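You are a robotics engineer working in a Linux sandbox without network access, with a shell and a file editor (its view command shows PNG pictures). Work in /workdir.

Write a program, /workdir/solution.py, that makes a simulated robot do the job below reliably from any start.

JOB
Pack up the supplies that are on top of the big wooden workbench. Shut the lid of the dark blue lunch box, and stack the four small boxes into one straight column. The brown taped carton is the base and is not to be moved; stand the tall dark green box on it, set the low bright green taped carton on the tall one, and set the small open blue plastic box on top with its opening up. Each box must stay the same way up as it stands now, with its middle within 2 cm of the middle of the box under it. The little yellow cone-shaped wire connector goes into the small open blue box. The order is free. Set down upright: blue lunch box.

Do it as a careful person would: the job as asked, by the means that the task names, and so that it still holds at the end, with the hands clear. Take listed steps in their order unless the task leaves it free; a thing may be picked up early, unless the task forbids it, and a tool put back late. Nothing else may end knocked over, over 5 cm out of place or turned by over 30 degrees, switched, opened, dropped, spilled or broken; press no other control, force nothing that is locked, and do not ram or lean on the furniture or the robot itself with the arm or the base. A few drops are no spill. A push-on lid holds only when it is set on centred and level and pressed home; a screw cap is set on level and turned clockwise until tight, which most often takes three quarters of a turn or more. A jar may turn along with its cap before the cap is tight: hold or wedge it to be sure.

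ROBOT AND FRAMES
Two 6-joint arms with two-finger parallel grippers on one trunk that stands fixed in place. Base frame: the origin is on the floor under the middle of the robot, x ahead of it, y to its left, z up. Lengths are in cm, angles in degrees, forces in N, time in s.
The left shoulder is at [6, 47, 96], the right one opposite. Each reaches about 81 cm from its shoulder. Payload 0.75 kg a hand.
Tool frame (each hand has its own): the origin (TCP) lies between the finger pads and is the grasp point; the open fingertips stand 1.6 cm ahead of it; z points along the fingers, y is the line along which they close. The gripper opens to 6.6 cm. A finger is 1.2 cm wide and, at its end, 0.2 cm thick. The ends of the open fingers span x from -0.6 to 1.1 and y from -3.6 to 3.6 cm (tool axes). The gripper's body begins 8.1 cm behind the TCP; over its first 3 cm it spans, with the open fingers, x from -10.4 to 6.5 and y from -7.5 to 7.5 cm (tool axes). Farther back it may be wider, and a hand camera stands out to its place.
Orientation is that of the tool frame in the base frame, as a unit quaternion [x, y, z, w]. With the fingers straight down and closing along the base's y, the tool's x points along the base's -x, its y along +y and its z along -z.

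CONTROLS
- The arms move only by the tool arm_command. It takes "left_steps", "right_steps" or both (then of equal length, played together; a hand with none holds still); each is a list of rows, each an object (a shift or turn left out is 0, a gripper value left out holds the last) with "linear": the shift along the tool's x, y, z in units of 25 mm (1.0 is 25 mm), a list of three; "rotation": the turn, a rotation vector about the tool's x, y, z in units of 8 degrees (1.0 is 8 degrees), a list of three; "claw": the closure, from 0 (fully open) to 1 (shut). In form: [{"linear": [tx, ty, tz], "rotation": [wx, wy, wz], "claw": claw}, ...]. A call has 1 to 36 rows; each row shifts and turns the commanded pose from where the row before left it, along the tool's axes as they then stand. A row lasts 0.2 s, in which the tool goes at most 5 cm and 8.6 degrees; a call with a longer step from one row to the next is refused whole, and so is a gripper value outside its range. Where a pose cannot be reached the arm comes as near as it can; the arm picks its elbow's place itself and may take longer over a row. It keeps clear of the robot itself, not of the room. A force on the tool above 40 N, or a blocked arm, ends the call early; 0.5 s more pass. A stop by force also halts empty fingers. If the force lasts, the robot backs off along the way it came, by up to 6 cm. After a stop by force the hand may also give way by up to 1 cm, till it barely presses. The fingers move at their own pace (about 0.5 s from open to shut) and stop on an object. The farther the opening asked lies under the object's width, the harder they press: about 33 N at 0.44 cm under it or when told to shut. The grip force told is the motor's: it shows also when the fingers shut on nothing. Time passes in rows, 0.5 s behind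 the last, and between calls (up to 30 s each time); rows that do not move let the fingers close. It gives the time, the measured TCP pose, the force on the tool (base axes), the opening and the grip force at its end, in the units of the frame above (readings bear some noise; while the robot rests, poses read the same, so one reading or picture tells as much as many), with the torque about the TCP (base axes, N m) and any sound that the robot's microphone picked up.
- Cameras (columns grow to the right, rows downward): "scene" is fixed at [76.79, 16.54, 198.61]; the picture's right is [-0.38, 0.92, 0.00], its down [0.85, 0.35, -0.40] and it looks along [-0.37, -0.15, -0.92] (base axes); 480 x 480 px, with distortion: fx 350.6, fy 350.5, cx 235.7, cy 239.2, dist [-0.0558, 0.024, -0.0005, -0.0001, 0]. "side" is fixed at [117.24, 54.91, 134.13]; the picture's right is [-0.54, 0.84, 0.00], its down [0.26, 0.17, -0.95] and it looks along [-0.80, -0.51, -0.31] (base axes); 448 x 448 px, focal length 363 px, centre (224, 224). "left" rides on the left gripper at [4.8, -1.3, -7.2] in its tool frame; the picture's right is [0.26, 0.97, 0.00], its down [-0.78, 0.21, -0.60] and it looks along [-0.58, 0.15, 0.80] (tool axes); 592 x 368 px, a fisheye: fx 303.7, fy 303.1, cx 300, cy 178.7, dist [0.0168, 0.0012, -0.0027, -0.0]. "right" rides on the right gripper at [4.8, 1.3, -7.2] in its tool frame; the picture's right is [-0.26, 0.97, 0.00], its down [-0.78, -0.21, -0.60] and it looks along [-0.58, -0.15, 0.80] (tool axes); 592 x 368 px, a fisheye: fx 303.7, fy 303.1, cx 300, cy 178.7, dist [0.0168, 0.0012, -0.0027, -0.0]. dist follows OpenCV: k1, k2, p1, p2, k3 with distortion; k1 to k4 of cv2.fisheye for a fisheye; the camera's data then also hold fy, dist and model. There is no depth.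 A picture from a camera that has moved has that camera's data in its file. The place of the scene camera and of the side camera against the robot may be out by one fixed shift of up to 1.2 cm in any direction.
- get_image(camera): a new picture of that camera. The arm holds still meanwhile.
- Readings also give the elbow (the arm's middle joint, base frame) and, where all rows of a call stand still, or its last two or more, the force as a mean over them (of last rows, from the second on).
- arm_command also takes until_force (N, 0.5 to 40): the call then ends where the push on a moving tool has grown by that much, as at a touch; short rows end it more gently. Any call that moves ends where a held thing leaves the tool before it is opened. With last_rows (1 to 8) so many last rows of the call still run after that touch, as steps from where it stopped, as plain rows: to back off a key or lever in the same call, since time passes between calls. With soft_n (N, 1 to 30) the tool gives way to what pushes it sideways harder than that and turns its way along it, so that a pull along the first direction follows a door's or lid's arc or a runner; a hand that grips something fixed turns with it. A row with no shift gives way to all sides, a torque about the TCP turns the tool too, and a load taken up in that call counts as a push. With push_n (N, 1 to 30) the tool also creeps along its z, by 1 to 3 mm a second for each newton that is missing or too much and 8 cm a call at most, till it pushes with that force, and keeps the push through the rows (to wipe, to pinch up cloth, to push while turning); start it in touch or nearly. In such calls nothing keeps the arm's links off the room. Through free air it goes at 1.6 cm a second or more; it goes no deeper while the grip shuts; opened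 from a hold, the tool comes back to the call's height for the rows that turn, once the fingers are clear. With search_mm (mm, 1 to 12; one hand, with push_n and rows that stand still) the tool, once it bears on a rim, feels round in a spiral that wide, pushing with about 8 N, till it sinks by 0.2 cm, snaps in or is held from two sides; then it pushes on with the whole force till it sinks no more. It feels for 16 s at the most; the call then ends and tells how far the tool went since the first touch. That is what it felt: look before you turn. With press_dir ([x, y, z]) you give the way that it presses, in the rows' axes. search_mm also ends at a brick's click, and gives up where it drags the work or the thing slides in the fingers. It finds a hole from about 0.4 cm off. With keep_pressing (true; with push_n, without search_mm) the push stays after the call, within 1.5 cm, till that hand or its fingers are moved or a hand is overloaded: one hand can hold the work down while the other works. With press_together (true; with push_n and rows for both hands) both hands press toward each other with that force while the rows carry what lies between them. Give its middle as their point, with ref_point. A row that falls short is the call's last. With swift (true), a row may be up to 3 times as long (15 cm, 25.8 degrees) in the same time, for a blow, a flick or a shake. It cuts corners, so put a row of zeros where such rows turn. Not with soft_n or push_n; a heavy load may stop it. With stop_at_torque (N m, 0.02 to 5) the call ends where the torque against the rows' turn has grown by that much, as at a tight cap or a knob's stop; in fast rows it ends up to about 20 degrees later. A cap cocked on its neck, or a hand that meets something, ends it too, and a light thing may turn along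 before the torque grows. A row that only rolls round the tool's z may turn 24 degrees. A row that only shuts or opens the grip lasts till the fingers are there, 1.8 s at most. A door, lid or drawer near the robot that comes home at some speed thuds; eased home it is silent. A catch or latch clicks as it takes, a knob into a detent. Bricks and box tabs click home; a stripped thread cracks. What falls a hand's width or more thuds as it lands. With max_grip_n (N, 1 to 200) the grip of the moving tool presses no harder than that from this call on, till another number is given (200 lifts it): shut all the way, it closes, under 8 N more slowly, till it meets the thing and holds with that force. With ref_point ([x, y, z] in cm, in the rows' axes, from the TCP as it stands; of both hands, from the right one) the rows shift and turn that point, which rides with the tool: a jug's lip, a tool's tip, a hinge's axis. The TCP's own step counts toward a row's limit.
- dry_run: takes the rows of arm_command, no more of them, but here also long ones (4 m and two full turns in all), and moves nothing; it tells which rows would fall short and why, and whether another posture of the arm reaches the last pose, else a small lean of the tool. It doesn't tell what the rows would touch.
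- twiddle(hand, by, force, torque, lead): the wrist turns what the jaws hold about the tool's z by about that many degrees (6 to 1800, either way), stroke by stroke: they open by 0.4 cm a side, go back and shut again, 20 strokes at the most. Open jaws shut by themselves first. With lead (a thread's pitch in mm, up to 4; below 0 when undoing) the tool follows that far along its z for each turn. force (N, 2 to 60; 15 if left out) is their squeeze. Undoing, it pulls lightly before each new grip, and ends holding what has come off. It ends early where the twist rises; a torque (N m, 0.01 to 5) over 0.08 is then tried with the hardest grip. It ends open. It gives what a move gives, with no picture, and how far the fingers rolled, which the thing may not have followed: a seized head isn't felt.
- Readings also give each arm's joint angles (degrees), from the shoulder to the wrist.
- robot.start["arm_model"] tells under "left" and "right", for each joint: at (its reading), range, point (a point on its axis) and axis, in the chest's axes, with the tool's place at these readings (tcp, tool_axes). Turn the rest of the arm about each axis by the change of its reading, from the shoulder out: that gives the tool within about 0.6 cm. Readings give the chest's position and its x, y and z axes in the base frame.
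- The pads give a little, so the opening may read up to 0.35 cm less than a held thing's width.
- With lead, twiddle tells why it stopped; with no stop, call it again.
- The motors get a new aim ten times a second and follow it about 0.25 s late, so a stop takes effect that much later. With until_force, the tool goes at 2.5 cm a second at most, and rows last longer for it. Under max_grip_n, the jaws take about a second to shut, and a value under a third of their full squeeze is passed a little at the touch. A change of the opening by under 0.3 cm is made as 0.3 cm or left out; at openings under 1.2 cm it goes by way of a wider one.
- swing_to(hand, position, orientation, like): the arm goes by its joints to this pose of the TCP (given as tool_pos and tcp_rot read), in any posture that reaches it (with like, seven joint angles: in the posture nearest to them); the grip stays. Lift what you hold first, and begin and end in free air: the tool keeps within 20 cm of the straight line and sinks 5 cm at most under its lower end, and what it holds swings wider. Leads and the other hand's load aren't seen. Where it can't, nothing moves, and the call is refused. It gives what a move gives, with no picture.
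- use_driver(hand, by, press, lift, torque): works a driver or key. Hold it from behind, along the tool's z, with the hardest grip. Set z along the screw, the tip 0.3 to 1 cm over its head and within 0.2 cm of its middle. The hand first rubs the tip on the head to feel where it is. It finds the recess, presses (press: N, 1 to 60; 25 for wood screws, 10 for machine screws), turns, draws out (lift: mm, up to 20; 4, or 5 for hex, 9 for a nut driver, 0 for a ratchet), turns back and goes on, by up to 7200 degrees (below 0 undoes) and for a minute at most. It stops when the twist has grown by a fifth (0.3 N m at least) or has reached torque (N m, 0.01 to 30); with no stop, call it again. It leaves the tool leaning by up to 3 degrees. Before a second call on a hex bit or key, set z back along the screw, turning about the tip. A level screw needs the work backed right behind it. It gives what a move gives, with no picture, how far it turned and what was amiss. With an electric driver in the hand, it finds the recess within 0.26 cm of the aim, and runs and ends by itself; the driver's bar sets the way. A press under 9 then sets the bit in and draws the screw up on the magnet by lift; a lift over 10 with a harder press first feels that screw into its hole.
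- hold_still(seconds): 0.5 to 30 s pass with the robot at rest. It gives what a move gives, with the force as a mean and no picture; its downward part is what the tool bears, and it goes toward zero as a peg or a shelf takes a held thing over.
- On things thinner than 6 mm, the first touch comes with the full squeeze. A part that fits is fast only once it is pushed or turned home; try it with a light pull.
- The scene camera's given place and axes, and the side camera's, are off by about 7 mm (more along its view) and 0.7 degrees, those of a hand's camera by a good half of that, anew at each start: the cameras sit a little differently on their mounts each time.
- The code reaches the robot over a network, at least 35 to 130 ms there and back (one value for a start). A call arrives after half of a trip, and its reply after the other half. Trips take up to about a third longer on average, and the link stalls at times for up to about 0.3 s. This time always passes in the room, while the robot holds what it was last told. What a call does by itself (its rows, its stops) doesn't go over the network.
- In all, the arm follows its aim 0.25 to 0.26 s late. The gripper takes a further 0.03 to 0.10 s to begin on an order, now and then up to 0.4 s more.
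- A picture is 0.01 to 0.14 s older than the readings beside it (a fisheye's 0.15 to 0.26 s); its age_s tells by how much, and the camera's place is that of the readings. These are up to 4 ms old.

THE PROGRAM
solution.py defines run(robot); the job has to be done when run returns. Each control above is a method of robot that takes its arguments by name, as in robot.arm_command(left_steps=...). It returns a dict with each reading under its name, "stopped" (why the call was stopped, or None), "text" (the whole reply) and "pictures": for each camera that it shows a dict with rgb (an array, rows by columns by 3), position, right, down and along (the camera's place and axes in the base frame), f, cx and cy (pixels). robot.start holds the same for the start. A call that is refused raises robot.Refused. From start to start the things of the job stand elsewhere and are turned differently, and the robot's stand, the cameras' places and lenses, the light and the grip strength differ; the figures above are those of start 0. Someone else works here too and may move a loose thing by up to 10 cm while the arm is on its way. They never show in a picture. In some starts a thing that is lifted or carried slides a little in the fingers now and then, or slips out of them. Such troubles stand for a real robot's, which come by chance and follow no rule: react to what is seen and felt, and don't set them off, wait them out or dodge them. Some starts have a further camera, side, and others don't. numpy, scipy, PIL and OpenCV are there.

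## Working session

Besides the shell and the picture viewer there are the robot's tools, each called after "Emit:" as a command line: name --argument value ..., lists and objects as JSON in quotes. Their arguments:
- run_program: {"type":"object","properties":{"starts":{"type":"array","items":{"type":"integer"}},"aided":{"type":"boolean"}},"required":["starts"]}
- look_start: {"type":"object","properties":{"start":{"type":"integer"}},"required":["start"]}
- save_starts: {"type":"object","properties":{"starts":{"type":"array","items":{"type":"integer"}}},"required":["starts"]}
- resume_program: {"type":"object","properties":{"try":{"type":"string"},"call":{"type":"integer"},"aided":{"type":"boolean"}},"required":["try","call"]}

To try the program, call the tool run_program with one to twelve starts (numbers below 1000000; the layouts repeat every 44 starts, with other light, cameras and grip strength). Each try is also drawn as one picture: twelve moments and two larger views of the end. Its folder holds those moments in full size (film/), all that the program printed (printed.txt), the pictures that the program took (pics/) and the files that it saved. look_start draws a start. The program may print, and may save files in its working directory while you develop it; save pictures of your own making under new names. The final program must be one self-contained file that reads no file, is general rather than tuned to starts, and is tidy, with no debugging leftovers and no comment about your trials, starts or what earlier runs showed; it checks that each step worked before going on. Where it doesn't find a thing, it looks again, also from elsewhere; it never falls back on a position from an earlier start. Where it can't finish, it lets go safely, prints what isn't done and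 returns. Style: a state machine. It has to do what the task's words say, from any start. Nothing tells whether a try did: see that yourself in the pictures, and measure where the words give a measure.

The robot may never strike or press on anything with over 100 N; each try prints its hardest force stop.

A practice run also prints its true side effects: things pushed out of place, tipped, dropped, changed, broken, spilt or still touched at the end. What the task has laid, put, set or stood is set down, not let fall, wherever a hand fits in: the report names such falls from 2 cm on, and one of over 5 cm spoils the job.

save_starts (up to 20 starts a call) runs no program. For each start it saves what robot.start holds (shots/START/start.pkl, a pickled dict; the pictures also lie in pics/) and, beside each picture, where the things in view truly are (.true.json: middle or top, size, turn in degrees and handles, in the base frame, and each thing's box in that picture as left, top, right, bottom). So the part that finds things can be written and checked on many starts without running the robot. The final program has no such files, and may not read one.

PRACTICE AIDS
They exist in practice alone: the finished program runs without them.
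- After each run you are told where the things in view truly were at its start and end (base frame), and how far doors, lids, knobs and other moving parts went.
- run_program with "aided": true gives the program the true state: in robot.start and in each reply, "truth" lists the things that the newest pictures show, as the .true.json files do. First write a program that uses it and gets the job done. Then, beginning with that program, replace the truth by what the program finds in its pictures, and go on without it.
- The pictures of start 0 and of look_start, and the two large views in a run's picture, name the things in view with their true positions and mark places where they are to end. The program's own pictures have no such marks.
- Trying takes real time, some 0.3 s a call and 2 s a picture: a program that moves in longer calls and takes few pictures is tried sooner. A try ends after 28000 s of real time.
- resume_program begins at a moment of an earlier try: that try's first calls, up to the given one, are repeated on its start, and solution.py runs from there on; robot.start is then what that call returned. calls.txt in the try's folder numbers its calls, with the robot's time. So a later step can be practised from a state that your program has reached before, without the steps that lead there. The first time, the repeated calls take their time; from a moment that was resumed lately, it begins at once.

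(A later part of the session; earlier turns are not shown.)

View /workdir/dev/b.png

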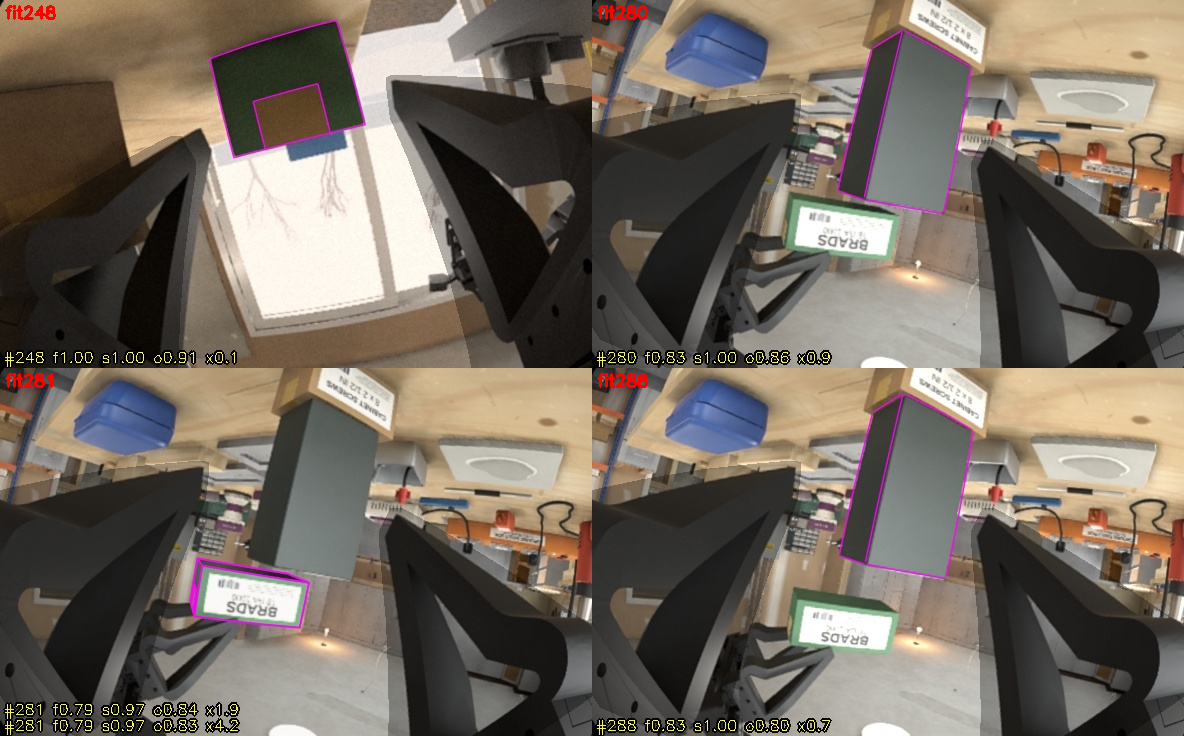

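```bash
cd /workdir/dev; wc -l parts/*.py; cat parts/70_skills.py
```

```text
   116 parts/10_head.py
    15 parts/15_paint.py
   150 parts/20_shapes.py
   305 parts/30_view.py
   334 parts/40_arm.py
   124 parts/50_world.py
   194 parts/55_eyes.py
   391 parts/60_plan.py
   147 parts/65_route.py
   264 parts/70_skills.py
   172 parts/80_job.py
  2212 total
# ------------------------------------------------------------------------------------ skills

class Skills:
    """The single acts that the job is made of. Each checks itself and raises Trouble if it fails."""

    def __init__(self, world, eyes):
        self.world, self.eyes = world, eyes

    def travel(self, arm, goals, room=3.5):
        """Go to the first of these postures that a clear path leads to."""
        def first_path():
            for router in (Router(self.world, arm, room * share) for share in (1, 0.5)):
                for path in (router.route(goal) for goal in goals if allowed(goal)):
                    if path is not None:
                        return path
            raise Trouble(f"no clear way for the {arm.side} arm")

        arm.persist(first_path, 2.0 if arm.load else 4.0)

    def go(self, arm, poses, room=3.5):
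        joints = arm.joints_at(np.reshape(poses, (-1, 4, 4)))
        self.travel(arm, [*nearest_wrist(joints, arm.joints), *joints[:1]], room)

    def park(self, arm):
        if np.abs(arm.joints - arm.home).max() > 3:
            self.travel(arm, [arm.home])
        arm.extra_lag[:] = 0

    def withdraw(self, arm):
        """Take an empty hand out from between the things, back along its fingers, and park it."""
        if gaps(arm.balls_at(arm.joints), self.world.blocks()) < 2.5:
            with contextlib.suppress(Trouble):
                arm.slide(shifted(backed(arm.pose, 6), Z), within=3)
        self.park(arm)

    def other_views(self):
        """Pictures of the bench by every camera, from one place after another."""
        for camera in ("scene", "side"):
            if camera in self.eyes.robot.start["pictures"]:
                yield self.eyes.picture(camera)
        for inward, arm in itertools.product((40, 0, 70), self.world.arms):
            way = turn(2, -inward * arm.outward) @ X
            with contextlib.suppress(Trouble):
                arm.set_opening(WIDE_OPEN)
                self.go(arm, pose_of(arm.shoulder + 36 * way + 26 * Z, pitched(heading(way), 75)), 7)
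                view = self.eyes.hand_view(arm)
                self.park(arm)
                yield view

    def look_at(self, arm, thing, poses, room):
        """Sight a thing from the best of these viewpoints, and from elsewhere if that fails."""
        for _ in range(2):
            self.go(arm, poses[:4], room + 0.5)
            if self.eyes.sight(arm, thing):
                return
            poses = poses[norm(poses[:, :3, 3] - arm.pose[:3, 3]) > 6]
        raise Trouble(f"the {thing.name} is not where it was")

    def inspect(self, arm, thing, distance=24, elevation=35, room=3.0, facing=None):
        self.look_at(arm, thing, viewpoints(self.world, arm, [(thing, thing.pose)], distance, elevation, room,
                                            facing), room)

    def shut_lid(self):
        """Push the lid over, then press on it harder and harder until its catch clicks."""
        world, box = self.world, self.world.lunch_box
        arm = min(world.arms, key=lambda arm: lid_arc(world, arm)[1])
        poses, cost = lid_arc(world, arm)
        if np.isinf(cost):
            raise Trouble("no arm can reach the lid")
        poses = poses if world.lid_angle else poses[[-2, -2, -1]]
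        before, clicks = box.middle, arm.clicks
        arm.set_opening(0, max_grip_n=10)
        self.go(arm, poses[0])
        if self.eyes.survey(self.eyes.picture("scene"), [box]) or norm(box.middle - before) > 1.5:
            raise Trouble("the lunch box is not where it was")
        arm.follow(arm.line(poses[1:-1]), 1.2, touching=True)
        world.set_lid(0)
        arm.touch_down(shifted(poses[-1], Z), 3.5)
        with contextlib.suppress(Stopped):
            for force in range(4, 50, 3 + 6 * world.setbacks):
                if arm.clicks == clicks:
                    arm.press(force)
        arm.slide(poses[-2], within=1.5)
        world.latched = arm.clicks > clicks
        if not world.latched:
            raise Trouble("the lid's catch did not click")

    def enter(self, arm, thing, grasp, tolerance, within=0.3):
        """Line the fingers up with a thing by the hand's camera, then go in along them."""
        self.go(arm, backed(thing.pose @ grasp.poses, grasp.gates + 1.2))
        for attempt in range(7):
            if not self.eyes.sight(arm, thing):
                raise Trouble(f"the {thing.name} does not show in front of the fingers")
            gate = backed(thing.pose @ grasp.poses, grasp.gates)
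            off = np.abs(inverse(gate) @ arm.pose)[:2, 3]
            if attempt and (off < np.array(tolerance) + 0.02 * attempt).all():
                return arm.slide(thing.pose @ grasp.poses, within=within)
            arm.slide(gate, within=min(tolerance))
        raise Trouble(f"the fingers do not line up with the {thing.name}")

    def reach(self, transfer):
        """Bring the open fingers to where a transfer begins."""
        arm, thing, grasp = transfer.arm, transfer.thing, transfer.grasp
        thing.pose = transfer.start
        arm.set_opening(WIDE_OPEN)
        self.inspect(arm, thing, facing=heading((thing.pose @ grasp.poses)[:3, 2]))
        arm.set_opening(grasp.opening)
        self.enter(arm, thing, grasp, (0.35, 0.2 if thing is self.world.connector else 0.1))

    def pull(self, transfer):
        """Draw a box along the bench with one finger."""
        arm, box = transfer.arm, transfer.thing
        self.reach(transfer)
        before, tool = box.middle, shifted(arm.pose, -transfer.press * Z)
        goal = shifted(tool, (transfer.place - transfer.start)[:3, 3])
        with contextlib.suppress(Stopped):
            arm.follow(arm.line([tool, goal]), 0.6, touching=True)
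        arm.slide(shifted(backed(arm.pose, transfer.grasp.gates), Z), within=1.5)
        self.park(arm)
        if self.eyes.survey(self.eyes.picture("scene"), [box]) or norm(box.middle - before) < 1:
            raise Trouble(f"the {box.name} did not follow the finger")

    def pick(self, transfer):
        """Grip a thing and lift it, after drawing it nearer if it is too heavy that far out."""
        arm, thing, grasp = transfer.arm, transfer.thing, transfer.grasp
        self.reach(transfer)
        with contextlib.suppress(Stopped):
            arm.set_opening(0, max_grip_n=thing.squeeze)
        if not thing.fills(arm.opening):
            self.let_go(arm, grasp)
            raise Trouble(f"the fingers missed the {thing.name}")
        place = (inverse(thing.pose) @ arm.pose)[:3, 3]
        if thing is not self.world.connector:
            place[1] = 0
        arm.grip = inverse(pose_of(place, grasp.poses[:3, :3]))
        if burden(arm.joints, thing.weight) > STRENGTH - 0.02:
            with contextlib.suppress(Trouble):
                arm.slide(shifted(arm.pose, easing_shift(self.world, arm, thing) - 0.2 * Z), within=1)
            transfer.start = thing.stood_under(arm.pose @ arm.grip)
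        arm.load, transfer.joints_at_grip = thing, arm.joints
        arm.slide(shifted(arm.pose, 2.5 * Z), pace=0.8, within=1)

    def set_down(self, transfer, tool):
        """Lower the load by feel to where it stands when the tool has about this pose."""
        arm = transfer.arm
        self.go(arm, shifted(tool, 4.5 * Z))
        arm.touch_down(shifted(tool, 3.5 * Z), 7, step=0.7)
        self.let_go(arm, transfer.grasp)

    def put_back(self, transfer):
        """Set the load down again where it was taken up."""
        arm = transfer.arm
        with contextlib.suppress(Stopped):
            arm.slide(shifted(arm.pose, 2.5 * Z), within=2)
        self.set_down(transfer, arm.pose_at(transfer.joints_at_grip))
        transfer.thing.pose = transfer.start

    def let_go(self, arm, grasp):
        """Open the fingers, centre them again if they spring aside, and back out along them."""
        held = arm.pose
        if arm.load:
            thing, arm.load = arm.load, None
            thing.pose = held @ arm.grip
            self.world.settle(thing)
        arm.set_opening(max(grasp.opening, arm.opening + 0.6))
        aside = (inverse(held) @ arm.pose)[1, 3]
        centred = arm.pose @ pose_of(-aside * Y)
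        if abs(aside) > 0.1:
            arm.slide(backed(centred, 0.7), pace=0.6, within=1.5)
        arm.slide(backed(centred, grasp.gates + 1), within=1.5)

    def stow(self, arm):
        """Take the connector in the hand down into the open box."""
        box, planner = self.world.open_box, Planner(self.world)
        drop, cost = planner.drop(arm, planner.layout)
        if np.isinf(cost):
            raise Trouble("the open box is out of reach")
        self.go(arm, backed(box.pose @ drop.poses, drop.gates + 3))
        if not self.eyes.sight(arm, box):
            self.inspect(arm, box, elevation=50)
        self.enter(arm, box, drop, (0.2, 0.3), within=0.6)
        self.let_go(arm, drop)
        if not self.peek(arm):
            raise Trouble("the wire connector does not show in the open box")

    def peek(self, arm):
        """Look down into the open box; whether the connector is in it."""
        world, box = self.world, self.world.open_box
        world.connector.pose = None
        arm.set_opening(WIDE_OPEN)
        self.inspect(arm, box, distance=22, elevation=75)
        world.stowed = self.eyes.holds_connector(self.eyes.hand_view(arm))
        self.park(arm)
        return world.stowed

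    def watch(self, watcher, arm, goal):
        """Correct by the other hand's camera how the load sits in the hand; its miss of a goal."""
        load = self.eyes.gauge(watcher, arm.load, arm.pose @ arm.grip)
        grip = inverse(arm.pose) @ load
        if abs(grip[1, 3]) > 2.2 or abs(grip[1, 1]) < np.cos(np.radians(12)):
            raise Trouble(f"the {arm.load.name} does not show square between the fingers")
        arm.grip = grip
        return between(load, goal)

    def hover(self, watcher, arm, goal):
        """Bring the load level to a pose in the air."""
        for attempt in range(5):
            arm.slide(goal @ inverse(arm.grip), pace=0.8, within=0.25)
            miss = self.watch(watcher, arm, goal)
            if norm(miss[:2]) < 0.4 + 0.1 * attempt and norm(miss[3:5]) < 2.5 + 0.5 * attempt:
                return
        raise Trouble(f"the {arm.load.name} does not come over its place")

    def stack(self, transfer):
        """Set a box on the column while the other hand's camera watches it."""
        world, arm, box, support = self.world, transfer.arm, transfer.thing, transfer.support
        watcher, place = world.other(arm), transfer.place.copy()
        inward = (arm.shoulder - place[:3, 3]) * [1, 1, 0]
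        self.go(arm, shifted(place, 4.5 * Z + 4 * inward / norm(inward)) @ inverse(arm.grip))
        watcher.set_opening(WIDE_OPEN)
        sights = [(box, place), (support, support.pose), (box, arm.pose @ arm.grip)]
        self.look_at(watcher, support, viewpoints(world, watcher, sights, 28, 35, 4), 3)
        if norm(self.watch(watcher, arm, arm.pose @ arm.grip)[:3]) > 1.5:
            arm.slide(sights[-1][1] @ inverse(arm.grip), pace=0.8, within=1)
            self.eyes.sight(watcher, support)
        place[:2, 3] = support.middle[:2]
        for tolerance in (0.7, 0.9, 1.2):
            self.hover(watcher, arm, shifted(place, 1.6 * Z))
            arm.touch_down(place @ inverse(arm.grip))
            miss = self.watch(watcher, arm, place)
            if max(norm(miss[:2]), abs(miss[2])) < tolerance:
                break
            arm.slide(shifted(arm.pose, 1.5 * Z), pace=0.8, within=1)
        else:
            raise Trouble(f"the {box.name} does not settle on its place")
        self.let_go(arm, transfer.grasp)
        box.pose = self.eyes.gauge(watcher, box, box.pose)
        world.settle(box)

    def measure_pile(self):
        """Measure from both sides how each box of the pile stands on the one under it."""
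        world, pile = self.world, self.world.pile
        weights, sums = np.zeros((len(pile) - 1, 3, 3)), np.zeros((len(pile) - 1, 3))
        for arm in world.arms:
            with contextlib.suppress(Trouble):
                arm.set_opening(WIDE_OPEN)
                sights = [(box, box.pose) for box in pile]
                self.look_at(arm, pile[-1], viewpoints(world, arm, sights, 34, 25, 5), 4)
                view = self.eyes.hand_view(arm)
                seen = [self.eyes.measure(view, box, box.pose) for box in pile]
                ray = (pile[-1].middle - view.pose[:3, 3]) * [1, 1, 0]
                weight = np.eye(3) - 0.85 * np.outer(ray, ray) / (ray @ ray)
                for index, (lower, upper) in enumerate(zip(seen, seen[1:])):
                    if lower is not None and upper is not None:
                        weights[index] += weight
                        sums[index] += weight @ (upper - lower)[:3, 3]
            self.park(arm)
        for index in reversed(range(len(pile) - 1)):
            if not weights[index].any():
                raise Trouble(f"the {pile[index + 1].name} does not show on the {pile[index].name}")
            middle = pile[index + 1].middle - np.linalg.solve(weights[index], sums[index])
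            pile[index].pose = shifted(pile[index].pose, (middle - pile[index].middle) * [1, 1, 0])
```

```bash
cd /workdir/dev; cat parts/80_job.py; cat parts/40_arm.py
```

```text
# --------------------------------------------------------------------------------------- job

class State(Enum):
    SURVEY = auto()
    SEARCH = auto()
    ALIGN = auto()
    PLAN = auto()
    LID = auto()
    PULL = auto()
    PICK = auto()
    STOW = auto()
    SET_ASIDE = auto()
    STACK = auto()
    CHECK = auto()
    RECOVER = auto()
    FINISH = auto()
    DONE = auto()


class Job:
    """The state machine: each state has a method of its name that returns the next state."""

    MOST_TROUBLES, MOST_IN_A_ROW, MOST_TRANSFERS = 16, 7, 30
    TRIES_AT_LID = TRIES_AT_SEARCH = 3

    def __init__(self, robot):
        self.world = World(robot)
        self.eyes = Eyes(robot, self.world)
        self.skills = Skills(self.world, self.eyes)
        self.failures = (Trouble, robot.Refused, ValueError)  # the last where a search has no solution
        self.troubles = Counter()
        self.transfer, self.transfers = None, 0
        self.missing, self.given_up = [], []
        self.aligned = self.checked = False

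    def run(self):
        state = State.SURVEY
        while state is not State.DONE:
            try:
                state = getattr(self, state.name.lower())()
            except self.failures as trouble:
                print(f"{state.name}: {trouble}")
                self.troubles[state] += 1
                self.world.setbacks += 1
                hopeless = (sum(self.troubles.values()) >= self.MOST_TROUBLES
                            or self.world.setbacks >= self.MOST_IN_A_ROW
                            or self.troubles[State.SEARCH] >= self.TRIES_AT_SEARCH)
                state = State.FINISH if hopeless else State.RECOVER

    @property
    def handled(self):
        return self.transfer and self.transfer.thing

    def survey(self):
        for arm in sorted(self.world.arms, key=lambda arm: -arm.pose[0, 3]):
            self.skills.park(arm)
        self.missing = self.eyes.survey(self.eyes.picture("scene"), self.world.standing(), [self.handled])
        return State.SEARCH if set(self.missing) - set(self.given_up) else State.PLAN

    def search(self):
        """Look for what is missing from elsewhere. The boxes are stacked even without the connector."""
        connector = self.world.connector
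        if self.missing == [self.handled] == [connector] and self.skills.peek(self.transfer.arm):
            return State.SURVEY
        for view in self.skills.other_views():
            self.missing = self.eyes.survey(view, self.missing, insist_on=self.missing)
            if not self.missing:
                return State.PLAN
        if self.missing != [connector]:
            raise Trouble(f"the {self.missing[0].name} is not to be found")
        connector.pose, self.given_up = None, [connector]
        return State.PLAN

    def align(self):
        """A first look by each hand from well away ties its camera to the scene camera."""
        for arm in self.world.arms:
            box = min(self.world.boxes[1:], key=lambda box: norm(box.middle - arm.shoulder))
            arm.set_opening(WIDE_OPEN)
            self.skills.inspect(arm, box, distance=36, elevation=45, room=7)
            self.skills.park(arm)
        self.aligned = True
        return State.PLAN

    def plan(self):
        world = self.world
        stacked = world.column == world.boxes
        if not self.aligned:
            return State.ALIGN
        if not world.latched and self.troubles[State.LID] < self.TRIES_AT_LID:
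            return State.LID
        if not self.checked and (stacked or world.pile != world.column):
            return State.CHECK
        if stacked or self.transfers >= self.MOST_TRANSFERS:
            return State.FINISH
        self.transfers += 1
        self.transfer = Planner(world).next_transfer()
        return State.PICK if self.transfer.press is None else State.PULL

    def lid(self):
        self.skills.shut_lid()
        self.world.setbacks = 0
        return State.SURVEY

    def pull(self):
        self.skills.pull(self.transfer)
        return State.SURVEY

    def pick(self):
        self.checked = False
        self.skills.pick(self.transfer)
        if self.transfer.thing is self.world.connector:
            return State.STOW
        return State.STACK if self.transfer.support else State.SET_ASIDE

    def stow(self):
        self.skills.stow(self.transfer.arm)
        self.world.setbacks = 0
        return State.SURVEY

    def set_aside(self):
        self.skills.set_down(self.transfer, self.transfer.place @ inverse(self.transfer.arm.grip))
        return State.SURVEY

    def stack(self):
        self.skills.stack(self.transfer)
        self.world.setbacks = 0
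        return State.SURVEY

    def check(self):
        self.skills.measure_pile()
        self.checked = True
        return State.PLAN

    def recover(self):
        """Empty the hands, park them, and start afresh from what the cameras show."""
        if self.handled in self.world.placed():
            self.world.settle(self.handled)
        for arm in sorted(self.world.arms, key=lambda arm: arm.load is not None):
            if arm.load:
                self.skills.put_back(self.transfer)
            self.skills.withdraw(arm)
        for arm in self.world.arms:
            arm.forget_error()
        self.aligned = self.checked = False
        return State.SURVEY

    def finish(self):
        """Leave the hands empty and clear, and tell how the job stands."""
        world = self.world
        for arm in sorted(world.arms, key=lambda arm: arm.load is not None):
            with contextlib.suppress(*self.failures):
                if arm.load:
                    self.skills.put_back(self.transfer)
            with contextlib.suppress(*self.failures):
                if arm.load:
                    arm.touch_down(arm.pose, arm.pose[2, 3] - BENCH)
                    self.skills.let_go(arm, self.transfer.grasp)
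                self.skills.withdraw(arm)
        undone = [f"the {thing.name} was not found" for thing in self.missing]
        undone += [f"the {box.name} is not on the column" for box in world.boxes[len(world.column):]]
        if not undone and not self.checked:
            undone.append("the column could not be measured")
        if not world.stowed:
            undone.append("the wire connector is not in the open box")
        if not world.latched:
            undone.append("the lunch box's lid is not latched")
        print("Not done: " + "; ".join(undone) if undone else "The job is done.")
        return State.DONE


def run(robot):
    Job(robot).run()
# -------------------------------------------------------------------------------------- arms

UPPER_ARM, FOREARM, HAND, ELBOW_BEND = 30.594, 30.0, 20.0, 11.31
JOINT_LIMITS = np.array([[-130, -90, 26, -168, -100, -168], [130, 66, 166, 168, 122, 168]])
COMPLIANCE = np.array([0.19, 0.19, 0.15, 0.35, 0.35, 0.35])  # degrees per N m
DEAD_ZONE = 10.0  # of the wrist's bend, where its two rolling joints line up
STRENGTH = 2.2  # the greatest burden that a shoulder can raise
WIDE_OPEN, RELEASE_OPENING = 6.6, 2.6
FINGERTIP = np.array([0.3, 0, 1.6])
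REST = {"linear": [0, 0, 0]}


def links(joints):
    """The elbow, the wrist and the tool's pose, counted from the shoulder."""
    q = np.moveaxis(joints, -1, 0)
    swing = turn(2, q[0])
    elbow = (swing @ turn(1, q[1] + ELBOW_BEND))[..., 2] * UPPER_ARM
    forearm = swing @ turn(1, q[1] + q[2])
    wrist = elbow + forearm[..., 2] * FOREARM
    axes = forearm @ turn(2, q[3]) @ turn(1, q[4]) @ turn(2, q[5])
    return elbow, wrist, pose_of(wrist + axes[..., 2] * HAND, axes)


def joints_for(tool):
    """The inverse of links, with the forearm rolled by under 90 degrees; NaN out of reach."""
    wrist = tool[..., :3, 3] - tool[..., :3, 2] * HAND
    span = np.where(norm(wrist) < UPPER_ARM + FOREARM, np.maximum(norm(wrist), 1), np.nan)
    slope = np.degrees(np.arctan2(norm(wrist[..., :2]), wrist[..., 2]))
    upper, lower = (np.degrees(np.arccos(np.clip((a * a + span * span - b * b) / (2 * a * span), -1, 1)))
                    for a, b in ((UPPER_ARM, FOREARM), (FOREARM, UPPER_ARM)))
    rest = np.swapaxes(turn(2, heading(wrist)) @ turn(1, slope + lower), -1, -2) @ tool[..., :3, :3]
    way = np.where(rest[..., 0, 2] < 0, -1, 1)[..., None]
    return np.stack([heading(wrist), slope - upper - ELBOW_BEND, upper + lower + ELBOW_BEND,
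                     heading(way * rest[..., :, 2]), way[..., 0] * lean(rest),
                     heading(way * rest[..., 2, :] * [-1, 1, 1])], -1)


def flipped(joints):
    """The other posture of the wrist for the same pose."""
    return wrap(joints * [1, 1, 1, 1, -1, 1] + [0, 0, 0, 180, 0, 180])


def allowed(joints):
    return ((joints > JOINT_LIMITS[0]) & (joints < JOINT_LIMITS[1])).all(-1)


def burden(joints, weight):
    """What the arm and a load in kg weigh about the shoulder; a level upper arm alone gives 1."""
    upper, lower = np.sin(np.radians([joints[..., 1] + ELBOW_BEND, joints[..., 1] + joints[..., 2]]))
    return upper + 0.6 * lower + weight * norm(links(joints)[2][..., :2, 3]) / 30


def jacobian(joints):
    """The tool's shift and turn for a degree of each joint."""
    tools = links(joints + np.r_[np.zeros((1, 6)), 0.01 * np.eye(6)])[2]
    return np.transpose([between(tools[0], tool) for tool in tools[1:]]) / 0.01


def joints_near(joints, tool, stiffness):
    """Joints near the given ones that put the TCP at the tool's place, turned nearly like it."""
    weights = np.array([30, 30, 30, 1, 1, 1])
    moved = joints.copy()
    for _ in range(3):
        slopes = np.r_[jacobian(moved) * weights[:, None], stiffness * np.eye(6)]
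        misses = np.r_[between(links(moved)[2], tool) * weights, stiffness * (joints - moved)]
        moved = moved + np.clip(np.linalg.lstsq(slopes, misses, rcond=None)[0], -10, 10)
    return moved


def hand_balls(opening):
    """The hand's outline in the tool frame, as balls (x, y, z, radius); the fingers come first."""
    fingers = [(0.3 - 0.07 * min(depth, 3) + across * (0.5 + 0.29 * depth),
                side * (opening / 2 + 0.16 + 0.41 * depth), 1.6 - depth, 0)
               for depth in (0, 1.5, 3, 4.5, 6, 7.5) for across in (-1, 1) for side in (-1, 1)]
    rail = [(0, y, -10, 2.6) for y in np.linspace(-5.5, 5.5, 5)]
    cameras = [(4.7, y, -8.2, 1.8) for y in (-1.5, 1.5)] + [(-9, 0, -12, 3.5)]
    return np.array(fingers + rail + cameras + [(4, 0, -11, 2.6), (-1, 0, -14, 3.5), (0, 0, -19, 4.5)])


def finger_edges(opening, steps):
    """Points along the four edges of each finger, from its tip: by step, edge and finger."""
    outer = hand_balls(opening)[:24, :3].reshape(6, 2, 2, 3)
    corners = np.concatenate([outer, outer * [1, 0, 1] + np.sign(outer) * Y * opening / 2], 1)
    return np.linspace(corners[0], corners[-1], steps)


def carry_balls(pose, balls):
    middles = carry(pose, balls[:, :3])
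    return np.concatenate([middles, np.broadcast_to(balls[:, 3:], middles.shape[:-1] + (1,))], -1)


class Arm:
    """One arm: where its hand truly is, and how to make its soft joints go where they should.

    The true pose is that of the joints as read plus `error` (six joint offsets and a shift),
    which is learnt from the hand's camera.
    """

    ERROR_AT_START = np.diag([0.6, 0.6, 0.8, 2.5, 2.0, 2.5, 2.0, 2.0, 0.7]) ** 2
    ERROR_PER_MOVE = np.diag([0.2, 0.2, 0.3, 0.8, 0.8, 0.8, 0.3, 0.3, 0.3]) ** 2

    def __init__(self, robot, side):
        self.robot, self.side = robot, side
        self.outward = 1 if side == "left" else -1
        self.shoulder = np.array([6.0, 47.0 * self.outward, 96.0])
        self.signs = np.where([1, 0, 0, 1, 0, 1], -self.outward, 1)
        self.home = np.array([10.0 * self.outward, -25, 85, 0, 100, 0])
        self.error, self.error_doubt = np.zeros(9), self.ERROR_AT_START
        self.extra_lag, self.stretched = np.zeros((2, 6)), 62.0
        self.load = self.grip = None
        self.clicks = 0
        self.read(robot.start)
        self.aim = self.joints_at_look = self.joints
        self.aim_known = False
        self.mount = self.given_mount = inverse(self.pose) @ camera_pose(robot.start["pictures"][side])

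    def read(self, reply):
        self.opening = reply[f"{self.side}_gripper_width"]
        self.joints = np.delete(reply[f"{self.side}_joint angles"], 2) * self.signs
        axes = Rotation.from_quat(reply[f"{self.side}_tcp_rot"]).as_matrix()
        self.read_tool(pose_of(reply[f"{self.side}_tool_pos"], axes))

    def read_tool(self, tool):
        self.joints = joints_near(self.joints, shifted(tool, -self.shoulder), 0.5)

    @property
    def origin(self):
        return self.shoulder + self.error[6:]

    @property
    def pose(self):
        return self.pose_at(self.joints)

    @property
    def weight(self):
        return self.load.weight if self.load else 0

    def pose_at(self, joints):
        return shifted(links(joints + self.error[:6])[2], self.origin)

    def joints_at(self, poses):
        return joints_for(shifted(poses, -self.origin)) - self.error[:6]

    def balls_at(self, joints, opening=None):
        """The hand and the forearm in the base frame."""
        elbow, wrist, tool = links(joints + self.error[:6])
        hand = carry_balls(tool, hand_balls(self.opening if opening is None else opening))
        forearm = elbow[..., None, :] + np.linspace(0, 0.85, 6)[:, None] * (wrist - elbow)[..., None, :]
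        forearm = np.concatenate([forearm, np.full(forearm.shape[:-1] + (1,), 4.0)], -1)
        return np.concatenate([hand, forearm], -2) + np.r_[self.origin, 0]

    def blocks(self):
        """Blocks around the whole arm, for the other one to keep clear of."""
        elbow, wrist, _ = links(self.joints)
        q = self.joints
        return [(pose_of(self.origin + elbow / 2, turn(2, q[0]) @ turn(1, q[1])), np.array([16, 9, 38])),
                (pose_of(self.origin + (elbow + wrist) / 2, turn(2, q[0]) @ turn(1, q[1] + q[2])),
                 np.array([9, 9, 38])),
                (self.pose @ pose_of((-2.5, 0, -15.5)), np.array([20, 16, 16])),
                (self.pose @ pose_of((0, 0, -3)), np.array([6, self.opening + 6, 9]))]

    def camera_doubt(self):
        """How far off the hand's pose may be (see Fit), after the way gone since the last look."""
        travel = np.abs(self.joints - self.joints_at_look).max()
        self.error_doubt = self.error_doubt + self.ERROR_PER_MOVE * np.clip(travel / 30, 0.2, 1.5)
        self.joints_at_look = self.joints
        return np.linalg.cholesky(self.error_slopes() @ self.error_doubt @ self.error_slopes().T)

    def error_slopes(self):
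        return np.c_[jacobian(self.joints + self.error[:6]), np.eye(6, 3)]

    def correct(self, pose, covariance):
        """Take in a better estimate of the hand's pose."""
        slopes = self.error_slopes()
        before = slopes @ self.error_doubt @ slopes.T
        gain = self.error_doubt @ slopes.T @ np.linalg.inv(before)
        for _ in range(3):
            self.error = self.error + gain @ between(self.pose, pose)
        self.error_doubt = self.error_doubt - 0.9 * gain @ (before - covariance) @ gain.T

    def forget_error(self):
        self.error, self.error_doubt = np.zeros(9), self.ERROR_AT_START

    def lag(self, joints, ways):
        """How far weight and friction keep each joint from its aim after a move that way."""
        lever = burden(joints, self.weight)
        sag = np.array([-0.05, 0.35 + 1.05 * lever, 0.33 + 0.4 * self.weight, 0, 0, 0])
        friction = np.array([0.24, 0.66 + 0.35 * abs(lever), 0.53, 0.35, 0.35, 0.3])
        rising, falling = self.extra_lag
        return sag + (rising + falling) / 2 + ways * ((rising - falling) / 2 - friction)

    def aims_along(self, path):
        """What to command so that the joints follow a path, and the way each one goes last."""
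        lag, ways = np.where([0, 1, 1, 0, 0, 0], self.lag(path[0], 0), path[0] - self.aim), np.zeros(6)
        aims = [self.aim]
        for before, after in zip(path[:-1], path[1:]):
            moving = np.abs(after - before) > 0.02
            ways = np.where(moving, np.sign(after - before), ways)
            lag = np.where(moving, self.lag(after, ways), lag)
            aims += [before - lag, after - lag] if len(aims) == 1 else [after - lag]
        return np.array(aims), ways

    def awkward(self, path):
        """Which steps of a path are better made by the joints than by rows.

        Rows fall short at the wrist's dead point. Where the arm is stretched and the shoulder and
        the elbow turn against each other, their friction reads as a great force and stops them.
        """
        moves, middles = np.diff(path, axis=0), (path[:-1] + path[1:]) / 2
        opposed = (moves[:, 1] * moves[:, 2] < 0) & (middles[:, 2] < self.stretched)
        return opposed | (np.abs(middles[:, 4]) < DEAD_ZONE)

    @staticmethod
    def rows_along(aims, pace):
        """Rows of at most `pace` cm each that start and end gently."""
        tools = links(aims)[2]
        steps = np.max([norm(np.diff(tools[:, :3, 3], axis=0)) / pace,
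                        norm(np.diff(aims, axis=0)) / min(1.5 * pace + 1, 5.5),
                        np.abs(np.diff(aims[:, 1:], axis=0).sum(-1)) / 6], axis=0)
        done = np.r_[0, np.cumsum(steps + 1e-6)]
        count = int(np.ceil(done[-1])) + 2
        speeds = np.minimum(1, 0.45 * np.minimum(np.arange(count, 0, -1), np.arange(count) + 1))
        marks = np.r_[0, np.cumsum(speeds)] * done[-1] / speeds.sum()
        tools = links(resampled(aims, done, marks))[2]
        moves = [between(np.eye(4), move) for move in inverse(tools[:-1]) @ tools[1:]]
        return [{"linear": (move[:3] / 2.5).tolist(), "rotation": (move[3:] / 8).tolist()}
                for move in moves]

    def heed(self, reply):
        """Take in the reply to a move, and raise what went wrong in it."""
        self.read(reply)
        self.clicks += "click" in reply["text"]
        stopped = reply["stopped"] or "out of reach" in reply["text"] and "short of its aim"
        if stopped:
            self.aim, self.aim_known = self.joints, False
        if self.load and not self.load.fills(self.opening):
            lost, self.load = self.load, None
            lost.pose = self.pose @ self.grip
            raise Trouble(f"the {lost.name} slipped out of the fingers")
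        if stopped:
            raise Stopped(f"the {self.side} arm stopped: {stopped}")

    def send(self, rows, **options):
        for first in range(0, len(rows), 36):
            self.heed(self.robot.arm_command(**{f"{self.side}_steps": rows[first:first + 36]}, **options))

    def glide(self, aims, pace):
        self.aim = aims[-1]
        self.send(self.rows_along(aims, pace) + [REST] * 2)

    def swing(self, aim, pace=0.5):
        """Go by the joints, which also settles where the command stands; by rows if that is refused."""
        tool = shifted(links(aim)[2], self.shoulder)
        try:
            reply = self.robot.swing_to(
                hand=self.side, position=tool[:3, 3].tolist(),
                orientation=Rotation.from_matrix(tool[:3, :3]).as_quat().tolist(),
                like=np.insert(aim * self.signs, 2, 0).tolist())
        except self.robot.Refused:
            return self.glide(np.array([self.aim, aim]), pace)
        self.aim, self.aim_known = aim, True
        self.heed(reply)

    def follow(self, path, pace, touching=False):
        """Go along a path of joints, and learn from where they come to rest."""
        if not self.aim_known:
            self.swing(self.joints - self.lag(self.joints, 0))
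        aims, ways = self.aims_along(path)
        awkward = self.awkward(np.r_[path[:1], path])
        awkward[0] = awkward[1]
        cuts = np.r_[0, np.flatnonzero(np.diff(awkward)) + 1, len(awkward)]
        for first, last in zip(cuts[:-1], cuts[1:]):
            if not awkward[first]:
                self.glide(aims[first:last + 1], pace)
                continue
            for index in [*range(first + 1, last, max(int(pace), 1)), last]:
                self.swing(aims[index], pace)
        if awkward[-1]:
            self.send([REST] * 2)
        if not touching:
            miss = (self.joints - path[-1]) * np.where([0, 0, 0, 1, 0, 1], not awkward[-1], 1)
            self.extra_lag += 0.6 * np.clip(miss, -0.8, 0.8) * [ways > 0, ways < 0]
            self.aim_known &= np.abs(miss).max() < 2

    def persist(self, path_from_here, pace, touching=False):
        """Follow a path and go on after a stop, the more often if it may be due to friction."""
        for tries in itertools.count(1):
            try:
                return self.follow(path_from_here(), pace, touching)
            except Stopped:
                self.stretched = min(max(self.stretched, self.joints[2] + 6), 80)
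                if tries >= (12 if self.joints[2] < 66 else 3):
                    raise

    def line(self, goals):
        """The joints along the straight ways from pose to pose."""
        path = [self.joints]
        for goal in np.reshape(goals, (-1, 4, 4)):
            begin = self.pose_at(path[-1])
            move = between(begin, goal)
            count = int(max(norm(move[:3]), norm(move[3:]) / 3)) + 1
            for share in np.arange(1, count + 1) / count:
                pose = shifted(twist(move * share, begin[:3, 3]) @ begin, -self.origin)
                path.append(joints_near(path[-1] + self.error[:6], pose, 0.15) - self.error[:6])
        if not allowed(path[-1]):
            raise Trouble(f"the {self.side} arm cannot reach that far")

    def slide(self, goal, pace=1.0, within=0.3):
        """Go straight to a pose, and make up for what the joints fall short of it."""
        for _ in range(3):
            self.persist(lambda: self.line(goal), pace)
            if norm(between(self.pose, goal)[:3]) < within:
                return
        if norm(between(self.pose, goal)[:3]) > within + 0.7:
            raise Trouble(f"something holds up the {self.side} arm")

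    def touch_down(self, goal, farthest=2.0, step=0.4):
        """Sink to a pose and on below it, until something holds the hand up by more than a step."""
        for depth in np.arange(step, farthest + step, step):
            self.persist(lambda: self.line(shifted(goal, -depth * Z)), 0.6, touching=True)
            if self.pose[2, 3] > goal[2, 3] - depth + step + 0.05:
                return
        raise Trouble(f"the {self.side} hand meets nothing under it")

    def press(self, force):
        """Bear down with about this force, by aiming the soft joints beyond where they are."""
        give = COMPLIANCE * np.degrees(-force / 100) * jacobian(self.joints)[2]
        self.swing(self.joints + give - self.lag(self.joints, np.clip(4 * give, -1, 1)))

    def set_opening(self, opening, **options):
        self.send([{"claw": float(np.clip(1 - opening / WIDE_OPEN, 0, 1))}, REST], **options)
```

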